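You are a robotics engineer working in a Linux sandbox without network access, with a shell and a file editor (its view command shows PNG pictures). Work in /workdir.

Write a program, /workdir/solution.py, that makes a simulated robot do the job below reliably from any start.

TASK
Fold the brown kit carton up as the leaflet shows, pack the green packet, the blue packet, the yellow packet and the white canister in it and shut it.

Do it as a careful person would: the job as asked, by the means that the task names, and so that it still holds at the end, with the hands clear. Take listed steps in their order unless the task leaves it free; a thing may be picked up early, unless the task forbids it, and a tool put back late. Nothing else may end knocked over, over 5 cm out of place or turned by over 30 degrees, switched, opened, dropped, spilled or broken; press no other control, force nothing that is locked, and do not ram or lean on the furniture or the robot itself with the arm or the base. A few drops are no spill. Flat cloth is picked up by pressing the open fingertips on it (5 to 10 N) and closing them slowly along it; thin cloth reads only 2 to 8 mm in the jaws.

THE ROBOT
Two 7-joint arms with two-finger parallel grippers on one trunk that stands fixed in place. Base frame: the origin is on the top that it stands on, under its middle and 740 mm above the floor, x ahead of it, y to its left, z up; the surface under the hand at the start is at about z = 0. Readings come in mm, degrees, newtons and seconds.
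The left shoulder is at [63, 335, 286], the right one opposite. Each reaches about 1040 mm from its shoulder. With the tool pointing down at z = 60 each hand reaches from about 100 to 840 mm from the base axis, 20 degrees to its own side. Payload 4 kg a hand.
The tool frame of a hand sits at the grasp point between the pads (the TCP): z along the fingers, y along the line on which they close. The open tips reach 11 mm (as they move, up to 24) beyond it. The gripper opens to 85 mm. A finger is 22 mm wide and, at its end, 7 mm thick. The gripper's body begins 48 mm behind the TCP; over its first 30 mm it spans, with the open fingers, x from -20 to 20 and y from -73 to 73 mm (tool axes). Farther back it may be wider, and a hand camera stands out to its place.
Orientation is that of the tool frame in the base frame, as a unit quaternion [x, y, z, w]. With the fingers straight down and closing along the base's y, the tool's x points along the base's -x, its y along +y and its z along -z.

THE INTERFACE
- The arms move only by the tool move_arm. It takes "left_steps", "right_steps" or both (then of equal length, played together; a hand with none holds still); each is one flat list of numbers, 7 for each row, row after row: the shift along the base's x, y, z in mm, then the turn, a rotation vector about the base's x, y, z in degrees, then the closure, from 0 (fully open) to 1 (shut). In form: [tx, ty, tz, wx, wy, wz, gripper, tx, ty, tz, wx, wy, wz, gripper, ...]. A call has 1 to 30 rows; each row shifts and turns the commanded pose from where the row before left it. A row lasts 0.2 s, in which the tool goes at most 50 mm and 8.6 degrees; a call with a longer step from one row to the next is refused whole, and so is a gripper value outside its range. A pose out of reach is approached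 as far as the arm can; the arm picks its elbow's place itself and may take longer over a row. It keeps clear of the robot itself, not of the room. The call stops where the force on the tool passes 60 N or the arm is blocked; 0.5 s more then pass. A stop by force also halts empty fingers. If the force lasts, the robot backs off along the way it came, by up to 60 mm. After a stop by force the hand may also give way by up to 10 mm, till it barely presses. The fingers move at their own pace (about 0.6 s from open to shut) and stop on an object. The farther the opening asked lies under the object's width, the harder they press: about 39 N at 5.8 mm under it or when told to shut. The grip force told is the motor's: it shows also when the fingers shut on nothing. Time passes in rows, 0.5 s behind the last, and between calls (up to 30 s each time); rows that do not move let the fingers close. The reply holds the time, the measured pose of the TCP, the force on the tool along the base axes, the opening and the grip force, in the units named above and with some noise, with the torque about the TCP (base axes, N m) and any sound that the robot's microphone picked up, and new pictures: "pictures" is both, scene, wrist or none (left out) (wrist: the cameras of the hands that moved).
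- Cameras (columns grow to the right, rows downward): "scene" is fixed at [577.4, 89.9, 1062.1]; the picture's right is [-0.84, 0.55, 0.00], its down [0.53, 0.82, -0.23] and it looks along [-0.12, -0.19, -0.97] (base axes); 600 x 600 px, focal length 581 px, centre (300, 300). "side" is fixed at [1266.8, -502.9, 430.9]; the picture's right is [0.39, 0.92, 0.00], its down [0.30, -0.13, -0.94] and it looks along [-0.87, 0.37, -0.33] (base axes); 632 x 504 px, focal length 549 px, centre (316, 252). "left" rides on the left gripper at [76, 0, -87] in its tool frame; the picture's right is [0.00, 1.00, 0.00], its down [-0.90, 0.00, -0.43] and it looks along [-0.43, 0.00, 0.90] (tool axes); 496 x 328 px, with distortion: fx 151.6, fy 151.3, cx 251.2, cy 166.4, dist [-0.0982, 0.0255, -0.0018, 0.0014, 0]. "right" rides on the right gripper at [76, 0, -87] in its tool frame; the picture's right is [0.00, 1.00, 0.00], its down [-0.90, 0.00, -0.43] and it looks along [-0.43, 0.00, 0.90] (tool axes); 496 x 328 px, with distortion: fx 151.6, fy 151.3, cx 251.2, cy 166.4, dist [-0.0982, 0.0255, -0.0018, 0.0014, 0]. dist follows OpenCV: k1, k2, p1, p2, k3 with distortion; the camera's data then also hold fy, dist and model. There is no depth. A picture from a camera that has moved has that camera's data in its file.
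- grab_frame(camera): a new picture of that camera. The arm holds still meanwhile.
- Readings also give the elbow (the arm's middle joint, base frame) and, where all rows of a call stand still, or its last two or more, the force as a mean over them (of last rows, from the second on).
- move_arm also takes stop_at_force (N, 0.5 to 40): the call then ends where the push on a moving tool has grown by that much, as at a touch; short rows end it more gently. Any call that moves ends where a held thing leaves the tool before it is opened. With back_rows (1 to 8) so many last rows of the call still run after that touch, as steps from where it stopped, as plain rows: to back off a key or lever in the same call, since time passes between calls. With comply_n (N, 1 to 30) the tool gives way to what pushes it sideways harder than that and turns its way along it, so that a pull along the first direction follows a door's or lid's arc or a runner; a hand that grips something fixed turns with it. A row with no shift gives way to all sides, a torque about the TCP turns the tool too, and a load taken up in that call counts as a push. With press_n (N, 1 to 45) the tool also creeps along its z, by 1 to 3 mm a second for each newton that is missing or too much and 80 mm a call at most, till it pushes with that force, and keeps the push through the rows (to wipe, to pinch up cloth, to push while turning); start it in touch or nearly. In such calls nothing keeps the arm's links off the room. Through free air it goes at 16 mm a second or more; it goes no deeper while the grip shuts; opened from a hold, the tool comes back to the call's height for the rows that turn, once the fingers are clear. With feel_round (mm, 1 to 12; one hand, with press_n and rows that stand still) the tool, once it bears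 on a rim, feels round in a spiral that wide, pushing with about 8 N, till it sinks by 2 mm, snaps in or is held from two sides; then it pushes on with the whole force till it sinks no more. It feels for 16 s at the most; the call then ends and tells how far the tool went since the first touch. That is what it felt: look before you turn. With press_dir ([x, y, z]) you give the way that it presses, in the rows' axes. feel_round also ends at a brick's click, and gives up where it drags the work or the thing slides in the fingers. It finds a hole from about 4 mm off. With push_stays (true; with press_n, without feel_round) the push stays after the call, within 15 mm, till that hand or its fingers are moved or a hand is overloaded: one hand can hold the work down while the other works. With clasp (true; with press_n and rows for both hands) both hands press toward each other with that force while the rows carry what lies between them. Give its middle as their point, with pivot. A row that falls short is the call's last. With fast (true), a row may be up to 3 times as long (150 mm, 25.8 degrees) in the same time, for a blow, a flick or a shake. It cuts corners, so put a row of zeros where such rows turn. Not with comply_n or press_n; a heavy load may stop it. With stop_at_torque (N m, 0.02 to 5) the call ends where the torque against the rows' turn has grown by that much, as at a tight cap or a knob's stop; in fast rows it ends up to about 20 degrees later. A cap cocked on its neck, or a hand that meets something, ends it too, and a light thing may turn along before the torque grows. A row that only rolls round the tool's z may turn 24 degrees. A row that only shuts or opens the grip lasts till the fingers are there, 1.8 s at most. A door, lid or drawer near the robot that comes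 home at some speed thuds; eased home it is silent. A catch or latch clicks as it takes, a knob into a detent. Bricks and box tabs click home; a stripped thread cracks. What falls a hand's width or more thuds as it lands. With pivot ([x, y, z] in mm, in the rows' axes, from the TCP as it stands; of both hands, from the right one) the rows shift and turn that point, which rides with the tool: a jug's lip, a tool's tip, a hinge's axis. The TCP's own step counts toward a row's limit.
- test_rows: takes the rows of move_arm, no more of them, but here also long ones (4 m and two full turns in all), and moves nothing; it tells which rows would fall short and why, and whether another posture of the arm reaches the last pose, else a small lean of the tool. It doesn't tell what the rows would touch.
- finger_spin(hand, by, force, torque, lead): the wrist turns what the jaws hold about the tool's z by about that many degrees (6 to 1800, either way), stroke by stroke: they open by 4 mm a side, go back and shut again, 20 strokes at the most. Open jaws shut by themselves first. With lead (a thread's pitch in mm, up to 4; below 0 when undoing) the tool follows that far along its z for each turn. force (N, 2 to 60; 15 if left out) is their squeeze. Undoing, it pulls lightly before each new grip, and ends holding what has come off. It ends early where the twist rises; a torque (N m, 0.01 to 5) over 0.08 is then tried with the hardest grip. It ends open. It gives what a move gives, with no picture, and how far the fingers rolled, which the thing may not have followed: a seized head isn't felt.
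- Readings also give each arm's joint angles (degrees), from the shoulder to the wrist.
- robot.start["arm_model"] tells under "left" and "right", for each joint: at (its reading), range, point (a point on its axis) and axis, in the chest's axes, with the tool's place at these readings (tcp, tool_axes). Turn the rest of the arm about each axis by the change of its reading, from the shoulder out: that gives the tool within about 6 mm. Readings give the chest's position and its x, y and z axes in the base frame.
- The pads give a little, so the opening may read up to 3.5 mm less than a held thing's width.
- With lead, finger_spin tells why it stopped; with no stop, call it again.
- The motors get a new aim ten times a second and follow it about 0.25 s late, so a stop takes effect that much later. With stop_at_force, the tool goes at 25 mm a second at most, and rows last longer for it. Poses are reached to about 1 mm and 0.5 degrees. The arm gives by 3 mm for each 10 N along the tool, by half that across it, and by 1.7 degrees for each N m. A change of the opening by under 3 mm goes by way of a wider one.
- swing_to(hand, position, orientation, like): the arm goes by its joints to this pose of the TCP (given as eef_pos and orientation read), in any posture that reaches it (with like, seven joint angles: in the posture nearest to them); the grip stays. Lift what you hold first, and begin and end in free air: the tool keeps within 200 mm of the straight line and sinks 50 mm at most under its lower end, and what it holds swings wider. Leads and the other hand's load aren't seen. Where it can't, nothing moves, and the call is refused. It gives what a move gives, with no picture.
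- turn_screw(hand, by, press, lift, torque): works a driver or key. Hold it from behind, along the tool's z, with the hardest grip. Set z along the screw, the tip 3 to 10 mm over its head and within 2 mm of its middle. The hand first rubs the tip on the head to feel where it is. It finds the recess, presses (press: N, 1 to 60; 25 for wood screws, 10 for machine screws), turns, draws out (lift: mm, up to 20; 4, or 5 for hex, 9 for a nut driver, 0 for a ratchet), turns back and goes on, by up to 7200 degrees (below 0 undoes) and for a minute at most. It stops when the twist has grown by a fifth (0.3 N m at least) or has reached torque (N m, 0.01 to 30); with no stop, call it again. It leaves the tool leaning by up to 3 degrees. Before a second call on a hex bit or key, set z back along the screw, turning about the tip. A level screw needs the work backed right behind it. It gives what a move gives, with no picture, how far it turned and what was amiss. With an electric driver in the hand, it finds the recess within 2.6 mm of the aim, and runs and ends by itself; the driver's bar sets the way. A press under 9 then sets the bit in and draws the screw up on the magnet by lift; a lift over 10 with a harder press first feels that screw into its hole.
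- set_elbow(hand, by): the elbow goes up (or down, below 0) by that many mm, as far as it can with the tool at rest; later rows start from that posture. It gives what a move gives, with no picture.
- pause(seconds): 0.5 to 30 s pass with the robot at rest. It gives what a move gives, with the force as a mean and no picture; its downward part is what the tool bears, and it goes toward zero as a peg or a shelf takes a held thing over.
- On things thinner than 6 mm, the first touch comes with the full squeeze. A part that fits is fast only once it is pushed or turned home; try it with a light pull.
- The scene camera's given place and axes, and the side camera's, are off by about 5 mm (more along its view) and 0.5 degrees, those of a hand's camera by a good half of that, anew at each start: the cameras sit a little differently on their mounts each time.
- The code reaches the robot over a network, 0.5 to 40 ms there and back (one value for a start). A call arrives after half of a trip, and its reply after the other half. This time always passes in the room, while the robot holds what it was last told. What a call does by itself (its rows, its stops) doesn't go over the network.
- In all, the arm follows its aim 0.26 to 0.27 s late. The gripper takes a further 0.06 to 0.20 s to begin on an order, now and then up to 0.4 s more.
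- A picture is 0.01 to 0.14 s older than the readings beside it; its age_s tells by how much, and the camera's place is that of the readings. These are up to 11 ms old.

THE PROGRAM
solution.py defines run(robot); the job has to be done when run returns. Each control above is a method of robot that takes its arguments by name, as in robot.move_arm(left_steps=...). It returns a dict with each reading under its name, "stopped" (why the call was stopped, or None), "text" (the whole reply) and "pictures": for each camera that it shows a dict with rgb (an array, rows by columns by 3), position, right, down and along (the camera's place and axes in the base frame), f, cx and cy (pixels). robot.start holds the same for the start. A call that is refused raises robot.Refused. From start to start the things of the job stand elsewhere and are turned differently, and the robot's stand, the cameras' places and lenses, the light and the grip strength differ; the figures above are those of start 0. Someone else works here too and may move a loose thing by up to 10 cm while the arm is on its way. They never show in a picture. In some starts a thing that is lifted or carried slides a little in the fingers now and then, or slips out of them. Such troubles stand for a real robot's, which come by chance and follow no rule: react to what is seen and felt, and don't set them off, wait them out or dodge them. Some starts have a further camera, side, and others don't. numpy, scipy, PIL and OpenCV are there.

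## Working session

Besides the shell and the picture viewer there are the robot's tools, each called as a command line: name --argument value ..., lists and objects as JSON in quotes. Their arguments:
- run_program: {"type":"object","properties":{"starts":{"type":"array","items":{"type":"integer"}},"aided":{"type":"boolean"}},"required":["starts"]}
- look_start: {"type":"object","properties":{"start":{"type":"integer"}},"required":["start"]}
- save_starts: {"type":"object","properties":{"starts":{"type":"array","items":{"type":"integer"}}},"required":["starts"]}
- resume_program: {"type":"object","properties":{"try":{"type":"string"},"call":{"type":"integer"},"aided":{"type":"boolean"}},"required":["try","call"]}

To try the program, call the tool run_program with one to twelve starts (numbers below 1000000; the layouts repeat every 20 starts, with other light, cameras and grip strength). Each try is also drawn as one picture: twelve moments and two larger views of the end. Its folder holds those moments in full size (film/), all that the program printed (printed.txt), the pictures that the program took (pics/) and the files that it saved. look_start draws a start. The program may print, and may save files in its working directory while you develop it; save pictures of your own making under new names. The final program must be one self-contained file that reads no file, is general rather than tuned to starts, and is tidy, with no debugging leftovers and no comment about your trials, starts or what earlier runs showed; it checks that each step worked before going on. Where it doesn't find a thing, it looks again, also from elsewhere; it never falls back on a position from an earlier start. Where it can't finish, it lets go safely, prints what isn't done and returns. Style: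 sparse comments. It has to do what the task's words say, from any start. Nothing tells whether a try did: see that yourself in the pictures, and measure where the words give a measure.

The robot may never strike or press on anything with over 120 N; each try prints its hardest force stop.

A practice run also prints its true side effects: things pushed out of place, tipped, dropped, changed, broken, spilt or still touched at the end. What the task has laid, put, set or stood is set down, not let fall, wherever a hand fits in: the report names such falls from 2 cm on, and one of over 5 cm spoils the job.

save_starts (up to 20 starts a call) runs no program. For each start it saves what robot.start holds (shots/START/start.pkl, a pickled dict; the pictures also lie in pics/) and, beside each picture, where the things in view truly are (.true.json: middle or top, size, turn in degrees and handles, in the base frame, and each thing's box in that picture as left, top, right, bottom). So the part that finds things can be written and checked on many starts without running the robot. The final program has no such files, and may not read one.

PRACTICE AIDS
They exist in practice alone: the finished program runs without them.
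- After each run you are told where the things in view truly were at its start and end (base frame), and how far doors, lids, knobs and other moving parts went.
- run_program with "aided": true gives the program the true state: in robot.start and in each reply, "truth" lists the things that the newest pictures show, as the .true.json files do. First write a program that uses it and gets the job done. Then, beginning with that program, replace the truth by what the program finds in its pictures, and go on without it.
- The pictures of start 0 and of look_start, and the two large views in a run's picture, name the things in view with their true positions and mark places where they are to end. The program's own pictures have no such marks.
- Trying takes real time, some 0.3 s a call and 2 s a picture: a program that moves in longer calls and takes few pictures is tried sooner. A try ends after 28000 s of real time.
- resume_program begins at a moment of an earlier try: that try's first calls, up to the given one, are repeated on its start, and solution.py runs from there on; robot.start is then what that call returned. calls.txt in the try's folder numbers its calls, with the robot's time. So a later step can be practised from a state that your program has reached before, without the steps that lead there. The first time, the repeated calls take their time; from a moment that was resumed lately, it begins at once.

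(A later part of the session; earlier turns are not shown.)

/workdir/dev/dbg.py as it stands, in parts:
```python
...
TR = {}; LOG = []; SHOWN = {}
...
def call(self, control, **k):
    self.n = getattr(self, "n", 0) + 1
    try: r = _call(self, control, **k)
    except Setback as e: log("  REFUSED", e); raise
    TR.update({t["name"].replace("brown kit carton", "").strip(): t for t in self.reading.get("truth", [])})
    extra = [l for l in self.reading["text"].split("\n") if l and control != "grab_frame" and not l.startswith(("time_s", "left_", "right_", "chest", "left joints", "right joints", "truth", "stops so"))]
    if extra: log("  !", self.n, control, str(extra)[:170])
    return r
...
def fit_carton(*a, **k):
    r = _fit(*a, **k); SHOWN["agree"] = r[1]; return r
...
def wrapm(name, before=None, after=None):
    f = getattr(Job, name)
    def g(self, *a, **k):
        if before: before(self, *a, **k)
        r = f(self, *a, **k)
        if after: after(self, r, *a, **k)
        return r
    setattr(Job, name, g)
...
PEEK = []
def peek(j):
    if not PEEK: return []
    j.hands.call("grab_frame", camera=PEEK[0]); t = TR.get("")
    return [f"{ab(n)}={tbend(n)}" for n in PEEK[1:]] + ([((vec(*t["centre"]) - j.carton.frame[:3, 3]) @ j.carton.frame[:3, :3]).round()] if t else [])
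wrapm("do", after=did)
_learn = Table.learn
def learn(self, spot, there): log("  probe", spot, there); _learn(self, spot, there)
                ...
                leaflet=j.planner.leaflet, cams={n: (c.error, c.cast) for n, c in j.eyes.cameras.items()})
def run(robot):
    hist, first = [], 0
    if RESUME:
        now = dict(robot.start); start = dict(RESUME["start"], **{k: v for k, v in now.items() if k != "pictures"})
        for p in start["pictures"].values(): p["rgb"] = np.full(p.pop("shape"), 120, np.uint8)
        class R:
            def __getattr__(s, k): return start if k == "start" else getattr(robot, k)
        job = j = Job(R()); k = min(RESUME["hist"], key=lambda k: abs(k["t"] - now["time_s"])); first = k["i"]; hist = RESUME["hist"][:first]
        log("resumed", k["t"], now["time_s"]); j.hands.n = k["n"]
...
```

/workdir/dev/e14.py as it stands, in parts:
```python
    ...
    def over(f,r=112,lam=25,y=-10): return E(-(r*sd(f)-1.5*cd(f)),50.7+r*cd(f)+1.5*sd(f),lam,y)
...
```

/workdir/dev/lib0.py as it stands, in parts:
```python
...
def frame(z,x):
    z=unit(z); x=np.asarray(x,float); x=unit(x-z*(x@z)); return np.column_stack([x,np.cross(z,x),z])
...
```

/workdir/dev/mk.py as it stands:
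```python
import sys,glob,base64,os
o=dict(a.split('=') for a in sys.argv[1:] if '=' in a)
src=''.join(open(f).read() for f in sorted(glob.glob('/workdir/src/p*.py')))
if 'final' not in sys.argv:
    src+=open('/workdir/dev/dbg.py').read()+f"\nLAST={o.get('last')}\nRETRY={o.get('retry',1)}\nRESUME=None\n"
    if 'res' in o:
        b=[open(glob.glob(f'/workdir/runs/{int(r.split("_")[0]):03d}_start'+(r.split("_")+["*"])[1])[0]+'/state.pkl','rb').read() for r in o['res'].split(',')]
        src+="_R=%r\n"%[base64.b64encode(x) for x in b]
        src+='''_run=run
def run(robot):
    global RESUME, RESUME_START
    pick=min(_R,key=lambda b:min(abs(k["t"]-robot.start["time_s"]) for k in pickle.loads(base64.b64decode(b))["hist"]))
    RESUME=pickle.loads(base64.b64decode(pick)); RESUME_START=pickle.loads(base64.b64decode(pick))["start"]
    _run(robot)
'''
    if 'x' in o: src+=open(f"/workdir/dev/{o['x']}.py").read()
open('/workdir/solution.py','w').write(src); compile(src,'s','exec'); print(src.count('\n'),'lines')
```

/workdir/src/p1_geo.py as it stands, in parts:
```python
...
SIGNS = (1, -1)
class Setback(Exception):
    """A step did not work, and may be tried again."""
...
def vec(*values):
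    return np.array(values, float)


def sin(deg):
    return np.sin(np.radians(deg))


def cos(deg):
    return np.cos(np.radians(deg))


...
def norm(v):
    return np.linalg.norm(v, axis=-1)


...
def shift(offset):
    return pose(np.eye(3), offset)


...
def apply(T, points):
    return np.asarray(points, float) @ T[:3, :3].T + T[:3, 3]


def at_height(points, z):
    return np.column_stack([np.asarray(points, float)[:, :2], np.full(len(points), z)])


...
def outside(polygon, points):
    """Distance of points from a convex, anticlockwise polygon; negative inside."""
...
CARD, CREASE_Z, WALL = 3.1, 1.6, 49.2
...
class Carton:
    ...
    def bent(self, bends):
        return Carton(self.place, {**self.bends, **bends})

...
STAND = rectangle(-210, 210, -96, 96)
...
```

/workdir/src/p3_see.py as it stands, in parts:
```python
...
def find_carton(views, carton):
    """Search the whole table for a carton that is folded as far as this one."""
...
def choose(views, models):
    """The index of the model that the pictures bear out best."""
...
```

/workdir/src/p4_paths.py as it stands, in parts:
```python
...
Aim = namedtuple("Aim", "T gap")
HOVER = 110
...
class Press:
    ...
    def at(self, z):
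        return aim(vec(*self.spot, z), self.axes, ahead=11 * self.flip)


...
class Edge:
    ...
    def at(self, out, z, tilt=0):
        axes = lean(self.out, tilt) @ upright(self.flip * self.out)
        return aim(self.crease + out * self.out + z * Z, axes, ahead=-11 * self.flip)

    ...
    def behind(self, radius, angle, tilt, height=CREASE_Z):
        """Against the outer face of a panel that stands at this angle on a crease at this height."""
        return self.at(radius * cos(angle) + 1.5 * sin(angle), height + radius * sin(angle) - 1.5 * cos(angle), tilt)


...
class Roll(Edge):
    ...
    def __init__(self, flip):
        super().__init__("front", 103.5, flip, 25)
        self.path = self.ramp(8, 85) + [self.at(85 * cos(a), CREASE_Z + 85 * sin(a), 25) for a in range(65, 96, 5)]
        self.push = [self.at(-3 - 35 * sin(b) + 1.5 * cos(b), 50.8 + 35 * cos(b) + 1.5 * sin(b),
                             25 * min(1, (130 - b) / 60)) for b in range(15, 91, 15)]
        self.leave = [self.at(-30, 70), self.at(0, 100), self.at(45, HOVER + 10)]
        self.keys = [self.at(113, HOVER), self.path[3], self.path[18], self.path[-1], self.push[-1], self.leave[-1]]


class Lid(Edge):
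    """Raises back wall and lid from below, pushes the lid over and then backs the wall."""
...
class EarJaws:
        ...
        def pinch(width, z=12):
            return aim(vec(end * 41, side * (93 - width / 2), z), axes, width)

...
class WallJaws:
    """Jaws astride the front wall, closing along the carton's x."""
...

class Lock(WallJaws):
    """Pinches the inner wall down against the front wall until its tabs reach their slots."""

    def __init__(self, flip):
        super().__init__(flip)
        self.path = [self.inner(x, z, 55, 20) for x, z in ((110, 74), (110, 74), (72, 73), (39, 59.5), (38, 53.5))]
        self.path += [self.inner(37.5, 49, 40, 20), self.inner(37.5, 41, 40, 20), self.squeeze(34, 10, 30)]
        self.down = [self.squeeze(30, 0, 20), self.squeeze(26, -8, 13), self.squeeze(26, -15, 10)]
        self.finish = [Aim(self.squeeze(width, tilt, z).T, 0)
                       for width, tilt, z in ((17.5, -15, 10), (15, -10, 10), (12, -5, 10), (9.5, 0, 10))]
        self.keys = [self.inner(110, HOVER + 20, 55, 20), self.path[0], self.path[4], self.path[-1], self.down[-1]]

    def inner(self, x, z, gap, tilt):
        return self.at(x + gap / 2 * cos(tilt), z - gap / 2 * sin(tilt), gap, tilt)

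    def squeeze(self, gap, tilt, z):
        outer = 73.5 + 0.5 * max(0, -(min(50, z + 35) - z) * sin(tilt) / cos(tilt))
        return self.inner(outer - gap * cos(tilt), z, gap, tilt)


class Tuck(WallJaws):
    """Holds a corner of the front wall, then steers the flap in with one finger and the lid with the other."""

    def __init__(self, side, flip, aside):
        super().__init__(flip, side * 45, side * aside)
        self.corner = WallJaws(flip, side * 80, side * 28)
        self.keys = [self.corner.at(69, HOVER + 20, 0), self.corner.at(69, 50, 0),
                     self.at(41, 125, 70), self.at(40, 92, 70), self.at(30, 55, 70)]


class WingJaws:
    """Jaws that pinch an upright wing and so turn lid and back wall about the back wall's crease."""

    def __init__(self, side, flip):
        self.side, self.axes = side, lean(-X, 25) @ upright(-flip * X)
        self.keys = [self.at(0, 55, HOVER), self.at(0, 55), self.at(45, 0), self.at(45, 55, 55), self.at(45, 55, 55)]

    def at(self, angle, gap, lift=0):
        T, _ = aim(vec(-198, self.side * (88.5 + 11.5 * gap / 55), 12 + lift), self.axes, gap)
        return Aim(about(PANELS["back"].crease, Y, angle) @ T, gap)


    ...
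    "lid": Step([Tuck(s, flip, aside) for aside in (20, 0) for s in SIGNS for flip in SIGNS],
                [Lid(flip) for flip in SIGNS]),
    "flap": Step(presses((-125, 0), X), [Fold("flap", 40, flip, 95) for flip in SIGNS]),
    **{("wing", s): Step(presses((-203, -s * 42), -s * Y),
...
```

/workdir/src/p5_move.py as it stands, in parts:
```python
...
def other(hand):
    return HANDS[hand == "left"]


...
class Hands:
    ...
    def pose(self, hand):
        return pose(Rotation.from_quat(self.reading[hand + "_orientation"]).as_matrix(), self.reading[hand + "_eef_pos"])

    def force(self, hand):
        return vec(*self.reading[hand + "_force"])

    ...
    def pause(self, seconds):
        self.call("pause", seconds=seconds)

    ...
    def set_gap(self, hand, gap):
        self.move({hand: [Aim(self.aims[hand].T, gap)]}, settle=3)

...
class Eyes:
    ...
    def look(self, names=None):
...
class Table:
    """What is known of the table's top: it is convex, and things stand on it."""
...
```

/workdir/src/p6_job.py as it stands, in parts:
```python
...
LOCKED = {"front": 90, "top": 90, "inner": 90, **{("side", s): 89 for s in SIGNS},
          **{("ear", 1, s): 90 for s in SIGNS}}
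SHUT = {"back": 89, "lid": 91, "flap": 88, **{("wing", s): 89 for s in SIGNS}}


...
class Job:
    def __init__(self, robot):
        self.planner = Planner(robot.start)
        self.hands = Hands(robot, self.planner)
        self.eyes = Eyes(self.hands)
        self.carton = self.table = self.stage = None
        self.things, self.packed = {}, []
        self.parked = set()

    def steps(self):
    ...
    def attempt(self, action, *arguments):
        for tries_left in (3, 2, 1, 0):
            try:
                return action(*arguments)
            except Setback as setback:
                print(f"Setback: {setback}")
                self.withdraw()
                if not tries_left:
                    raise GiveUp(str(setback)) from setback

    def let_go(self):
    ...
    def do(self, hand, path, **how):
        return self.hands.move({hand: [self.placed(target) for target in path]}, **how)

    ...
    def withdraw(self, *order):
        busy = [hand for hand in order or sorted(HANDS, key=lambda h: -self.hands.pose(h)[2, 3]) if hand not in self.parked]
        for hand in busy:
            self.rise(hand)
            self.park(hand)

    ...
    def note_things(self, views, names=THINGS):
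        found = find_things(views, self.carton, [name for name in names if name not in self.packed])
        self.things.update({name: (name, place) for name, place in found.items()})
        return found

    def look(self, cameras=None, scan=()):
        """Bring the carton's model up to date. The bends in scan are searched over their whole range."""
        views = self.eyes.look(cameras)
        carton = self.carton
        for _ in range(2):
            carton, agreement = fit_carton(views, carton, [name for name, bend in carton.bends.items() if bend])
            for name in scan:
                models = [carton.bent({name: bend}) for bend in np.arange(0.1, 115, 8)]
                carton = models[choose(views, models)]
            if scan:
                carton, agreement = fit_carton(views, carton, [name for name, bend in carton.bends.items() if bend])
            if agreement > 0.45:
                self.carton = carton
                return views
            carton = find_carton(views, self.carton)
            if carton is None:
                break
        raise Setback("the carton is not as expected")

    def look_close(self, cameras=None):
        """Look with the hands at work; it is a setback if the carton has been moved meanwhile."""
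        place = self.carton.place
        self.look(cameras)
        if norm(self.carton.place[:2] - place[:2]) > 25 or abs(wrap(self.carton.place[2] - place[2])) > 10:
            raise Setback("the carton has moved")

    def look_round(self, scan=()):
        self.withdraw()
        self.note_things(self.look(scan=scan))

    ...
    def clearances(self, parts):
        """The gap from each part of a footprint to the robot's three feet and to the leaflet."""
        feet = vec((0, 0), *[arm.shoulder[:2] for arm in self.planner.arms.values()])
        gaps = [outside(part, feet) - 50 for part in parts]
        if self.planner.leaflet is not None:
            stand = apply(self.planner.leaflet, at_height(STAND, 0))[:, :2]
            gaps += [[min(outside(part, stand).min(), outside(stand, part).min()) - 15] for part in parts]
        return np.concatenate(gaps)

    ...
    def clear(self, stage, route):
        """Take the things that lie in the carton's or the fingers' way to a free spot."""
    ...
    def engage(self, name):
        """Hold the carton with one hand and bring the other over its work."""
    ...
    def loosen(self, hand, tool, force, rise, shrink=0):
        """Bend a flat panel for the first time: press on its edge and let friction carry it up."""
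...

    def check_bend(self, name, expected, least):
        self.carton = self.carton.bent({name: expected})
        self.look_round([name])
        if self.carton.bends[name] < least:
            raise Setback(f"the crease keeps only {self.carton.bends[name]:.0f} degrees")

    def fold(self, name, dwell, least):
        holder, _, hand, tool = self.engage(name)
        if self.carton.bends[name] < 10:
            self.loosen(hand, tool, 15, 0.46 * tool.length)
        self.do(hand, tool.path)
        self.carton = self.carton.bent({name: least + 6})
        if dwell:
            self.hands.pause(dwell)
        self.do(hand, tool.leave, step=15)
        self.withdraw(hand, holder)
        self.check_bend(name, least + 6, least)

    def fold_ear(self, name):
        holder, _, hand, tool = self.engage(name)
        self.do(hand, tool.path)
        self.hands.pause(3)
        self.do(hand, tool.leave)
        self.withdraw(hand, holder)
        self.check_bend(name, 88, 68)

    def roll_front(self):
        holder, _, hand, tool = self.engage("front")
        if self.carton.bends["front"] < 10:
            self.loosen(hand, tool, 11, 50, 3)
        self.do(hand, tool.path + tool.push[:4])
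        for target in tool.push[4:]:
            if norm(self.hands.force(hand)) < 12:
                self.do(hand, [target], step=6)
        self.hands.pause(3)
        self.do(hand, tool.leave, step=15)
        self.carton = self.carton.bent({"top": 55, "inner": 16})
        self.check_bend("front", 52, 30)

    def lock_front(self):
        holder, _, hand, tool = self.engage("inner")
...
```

```bash
cd /workdir; python3 - <<'EOF'
def sub(f, a, b):
    s=open(f).read(); assert s.count(a)==1, (f, a, s.count(a)); open(f,'w').write(s.replace(a,b))
def between(f, a, b, new):
    s=open(f).read(); i=s.index(a); j=s.index(b,i+1); open(f,'w').write(s[:i]+new+s[j:])
P4,P6='src/p4_paths.py','src/p6_job.py'
sub(P4,"for b in range(15, 91, 15)]","for b in range(15, 76, 15)]")
between(P4,"class Lock(WallJaws):","class WingJaws",'''class Lock(WallJaws):
    """Pinches the inner wall against the front wall and drags it down until its tabs click into their slots."""

    def __init__(self, flip):
        super().__init__(flip)
        self.over = [self.inner(x, z, 55, 20) for x, z in ((145, 74), (72, 73), (39, 59.5))]
        self.down = [self.inner(38, 53.5, 55, 20), self.inner(37.5, 49, 40, 20), self.inner(37.5, 41, 40, 20),
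                     self.squeeze(34, 10, 30)]
        self.deep = [self.squeeze(36, 0, 18), self.squeeze(34, -5, 12), self.squeeze(28, -10, 12)]
        self.pinch = [Aim(self.squeeze(width, tilt, z).T, 0)
                      for width, tilt, z in ((17.5, -15, 12), (15, -10, 13), (12, -5, 14), (9.5, 0, 16))]
        self.keys = [self.inner(145, HOVER + 20, 55, 20), self.over[0], self.down[0], self.down[-1], self.pinch[0]]

    def inner(self, x, z, gap, tilt):
        return self.at(x + gap / 2 * cos(tilt), z - gap / 2 * sin(tilt), gap, tilt)

    def squeeze(self, gap, tilt, z):
        outer = 73.5 + 0.5 * max(0, -(min(50, z + 35) - z) * sin(tilt) / cos(tilt))
        return self.inner(outer - gap * cos(tilt), z, gap, tilt)


class Tuck(WallJaws):
    """Holds a corner of the front wall, then steers the flap in with one finger and the lid with the other."""

    LID_CREASE, LID, GAP = vec(-75.5, 50.5), 133.4, 70

    def __init__(self, side, flip, aside):
        super().__init__(flip, side * 45, side * aside)
        self.corner = WallJaws(flip, side * 80, side * 28)
        self.over = [self.corner.at(69, 66, 0), self.corner.at(100, 66, 0), self.corner.at(100, 130, 0),
                     *[self.at(41, 125, self.GAP)] * 3, self.at(41, 105, self.GAP), self.at(40, 92, self.GAP)]
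        self.home = [self.at(29, 59, 85, 3), self.at(30, 56, 85), self.at(31, 52.5, 85), self.at(31, 49.5, 85)]
        self.keys = [self.corner.at(69, HOVER + 20, 0), self.corner.at(69, 50, 0),
                     self.over[3], self.over[-1], self.astride(18, 101, 33), self.home[-1]]

    def astride(self, slope, bend, reach):
        """One fingertip on the lid at this slope, the other this far along the flap at this bend."""
        def unit(deg):
            return vec(cos(deg), sin(deg))

        tip = self.LID_CREASE + self.LID * unit(slope) + reach * unit(slope - bend) + 1.5 * unit(slope - bend + 90)
        below = CREASE_Z - (tip - self.LID_CREASE) @ unit(slope + 90)
        tilt = np.degrees(np.arcsin(below / self.GAP)) - slope
        return self.at(*(tip - self.GAP / 2 * unit(-tilt)), self.GAP, tilt)

    def steer(self, bend):
        return [self.astride(*key) for key in ((24, 72, 29), (23, 86, 32), (21.5, bend - 4, 33), (21, bend, 33),
                                               (19, bend, 33), (17, bend, 31), (14.5, bend - 2, 26), (12, 92, 21))]


''')
sub(P4,"[Lid(flip) for flip in SIGNS]),\n    \"flap\"","[Lid(flip, s * 18) for s in SIGNS for flip in SIGNS]),\n    \"flap\"")
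sub(P6,'''SHUT = {"back": 89, "lid": 91, "flap": 88, **{("wing", s): 89 for s in SIGNS}}
''','''SHUT = {"back": 88, "lid": 91, "flap": 88, **{("wing", s): 89 for s in SIGNS}}
LIKELY_BENDS = {"top": (0.1, 35, 70), "inner": (0.1, 45, 85, 105)}
''')
sub(P6,"        self.parked = set()\n","        self.parked, self.unsure = set(), []\n")
between(P6,"    def look(self, cameras=None, scan=()):","    def look_close",'''    def look(self, cameras=None):
        """Bring the carton's model up to date. Bends that are unsure are searched over their whole range."""
        views = self.eyes.look(cameras)
        carton = self.carton
        for _ in range(2):
            carton, agreement = fit_carton(views, carton, [name for name, bend in carton.bends.items() if bend])
            if self.unsure:
                ranges = [LIKELY_BENDS.get(name, np.arange(0.1, 110, 8)) for name in self.unsure]
                models = [carton.bent(dict(zip(self.unsure, bends))) for bends in itertools.product(*ranges)]
                carton = models[choose(views, models)]
                carton, agreement = fit_carton(views, carton, [name for name, bend in carton.bends.items() if bend])
            if agreement > 0.45:
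                self.carton, self.unsure = carton, []
                return views
            carton = find_carton(views, self.carton)
            if carton is None:
                break
        raise Setback("the carton is not as expected")

''')
sub(P6,'''    def look_round(self, scan=()):
        self.withdraw()
        self.note_things(self.look(scan=scan))''','''    def look_round(self):
        self.withdraw()
        self.note_things(self.look())''')
sub(P6,'''        if self.planner.leaflet is not None:
            stand = apply(self.planner.leaflet, at_height(STAND, 0))[:, :2]
            gaps += [[min(outside(part, stand).min(), outside(stand, part).min()) - 15] for part in parts]
        return np.concatenate(gaps)''','''        if self.planner.leaflet is None:
            return np.concatenate(gaps + [[999, 999]])
        stand = apply(self.planner.leaflet, at_height(STAND, 0))[:, :2]
        return np.concatenate(gaps + [[min(outside(p, stand).min(), outside(stand, p).min()) - 15 for p in parts]])''')
sub(P6,'''        self.withdraw()
        if stage is not self.stage''','''        self.withdraw()
        if self.unsure:
            self.look_round()
        if stage is not self.stage''')
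between(P6,"    def check_bend(","def run(robot)",'''    def check_bend(self, name, expected, least):
        self.carton = self.carton.bent({name: expected})
        self.look_round()
        if self.carton.bends[name] < least:
            raise Setback(f"the crease keeps only {self.carton.bends[name]:.0f} degrees")

    def fold(self, name, dwell, least):
        holder, _, hand, tool = self.engage(name)
        if self.carton.bends[name] < 10:
            self.loosen(hand, tool, 15, 0.46 * tool.length)
        self.unsure = [name]
        self.do(hand, tool.path)
        if dwell:
            self.hands.pause(dwell)
        self.do(hand, tool.leave, step=15)
        self.withdraw(hand, holder)
        self.check_bend(name, least + 6, least)

    def fold_ear(self, name):
        holder, _, hand, tool = self.engage(name)
        self.unsure = [name]
        self.do(hand, tool.path)
        self.hands.pause(3)
        self.do(hand, tool.leave)
        self.withdraw(hand, holder)
        self.check_bend(name, 88, 68)

    def roll_front(self):
        _, _, hand, tool = self.engage("front")
        if self.carton.bends["front"] < 10:
            self.loosen(hand, tool, 11, 50, 3)
        self.carton, self.unsure = self.carton.bent({"front": 52, "top": 30, "inner": 2}), ["front"]
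        self.do(hand, tool.path + tool.push)
        self.hands.pause(3)
        self.do(hand, tool.leave, step=15)
        self.check_bend("front", 52, 30)

    def lock_front(self):
        holder, _, hand, tool = self.engage("inner")
        self.unsure = ["front", "top", "inner"]
        self.do(hand, tool.over[:1])
        self.do(hand, tool.over[1:], step=8)
        try:
            self.do(hand, tool.down, step=4)
            self.withdraw(holder)
            self.hands.heard = ""
            for gap in (6.5, 5.5, 6.5):
                self.do(hand, tool.deep, step=4)
                self.do(hand, tool.pinch[:1], settle=4)
                self.do(hand, tool.pinch[1:], step=3, settle=3)
                self.hands.set_gap(hand, gap)
                self.do(hand, [tool.at(68, 0, gap)], step=2, settle=4)
                self.do(hand, [tool.at(68, 12, gap)], step=6)
                if "click" in self.hands.heard:
                    break
        finally:
            self.hands.set_gap(hand, 70)
        self.do(hand, [tool.at(68, HOVER, 70)])
        if "click" not in self.hands.heard:
            raise Setback("the tabs did not click home")
        self.carton, self.unsure = self.carton.bent(LOCKED), []
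        self.look_round()

    def loosen_back(self):
        holder, _, hand, tool = self.engage("pinch")
        self.unsure = ["back"]
        self.do(hand, [tool.at(0, 55, 60), tool.at(0, 55), tool.at(0, 55), tool.at(0, 25)])
        self.do(hand, [tool.at(0, 0)], settle=4)
        self.do(hand, [tool.at(angle, 0) for angle in range(5, 46, 5)])
        self.do(hand, [tool.at(45, 55)], settle=3)
        self.do(hand, [tool.at(45, 55, 55)])
        self.carton = self.carton.bent({"back": 10})
        self.withdraw(hand, holder)
        self.check_bend("back", 10, 4)

    def raise_back(self):
        holder, _, hand, tool = self.engage("back")
        self.carton, self.unsure = self.carton.bent({"back": 45}), ["back"]
        self.do(hand, tool.path)
        self.do(hand, [tool.at(60, 200, 25), tool.at(200, 200, 25)], step=25)
        self.withdraw(hand, holder)
        self.check_bend("back", 45, 25)

    def tuck(self, front, rear, path):
        """Lead the flap along a path, making up for how far both hands give; tell if it went in freely."""
        ahead, offset = self.carton.frame[:3, 0], 0
        for target in path:
            self.do(front, [Aim(shift(offset * X) @ target.T, target.gap)], step=6)
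            offset = np.clip((self.hands.lag(rear) - self.hands.lag(front)) @ ahead, -16, 2)
            if self.hands.force(front)[2] > 16:
                return False
        return True

    def shut(self):
        front, jaws, rear, lid = self.engage("lid")
        self.unsure = ["back", "lid"]
        self.do(rear, lid.path)
        self.do(rear, lid.push, step=12)
        if norm(self.hands.force(rear)) > 10:
            raise Setback("the wings do not go in")
        self.do(front, jaws.over)
        back = Lid(lid.flip, jaws.y)
        self.do(rear, [lid.behind(75, 140, 25, 50.7), lid.at(5, 100, 25), back.at(14, 60, 20), back.at(12, 35, 7),
                       back.at(3, 35, 7)], step=20)
        if not any(self.tuck(front, rear, jaws.steer(bend)) for bend in (101, 106, 112)):
            raise Setback("the flap does not go in")
        self.do(front, jaws.home, step=4)
        self.hands.pause(10)
        self.do(front, [jaws.at(31, HOVER, 85)], step=15)
        self.do(rear, [back.at(15, 35, 7), back.at(15, HOVER, 7)])
        self.carton = self.carton.bent(SHUT)
        self.withdraw()
        self.check_bend("lid", 91, 84)


''')
sub('src/p5_move.py','''    def force(self, hand):''','''    def lag(self, hand):
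        return self.pose(hand)[:3, 3] - self.aims[hand].T[:3, 3]

    def force(self, hand):''')
s=open('dev/dbg.py').read()
s=s.replace('''    j.hands.call("grab_frame", camera=PEEK[0]); t = TR.get("")''','''    for c in PEEK[0].split():
        if c in j.eyes.cameras: j.hands.call("grab_frame", camera=c)
    t = TR.get("")''')
s=s.replace('_learn = Table.learn','''wrapm("shut", before=lambda j: PEEK.__setitem__(slice(None), ["scene side", "back", "lid", "flap", ("wing", 1), ("wing", -1)] if TR else []))
wrapm("lock_front", before=lambda j: PEEK.__setitem__(slice(None), ["scene", "front", "top", "inner"] if TR else []), after=lambda j, r: PEEK.clear())
_learn = Table.learn''')
open('dev/dbg.py','w').write(s)
EOF
python3 dev/mk.py; timeout 500 python3 dev/tst.py 18 3 10 2>&1 | cut -c1-250
```

```text
1906 lines
18 | [ 445. -100.   39.] 21 ('side', 1) dbt0 way2 1s | [340. 100. 105.] 20 pinch dbt18 way0 11s
3 | [480. -60. -28.] 20 inner dbt234 way2 1s | [ 305. -180. -105.] 21 lid dbt138 way2 15s
10 | [ 515. -140. -186.] 26 ('ear', 1, 1) dbt115 way1 1s | [445. -20. 120.] 21 ('wing', 1) dbt134 way0 9s
```

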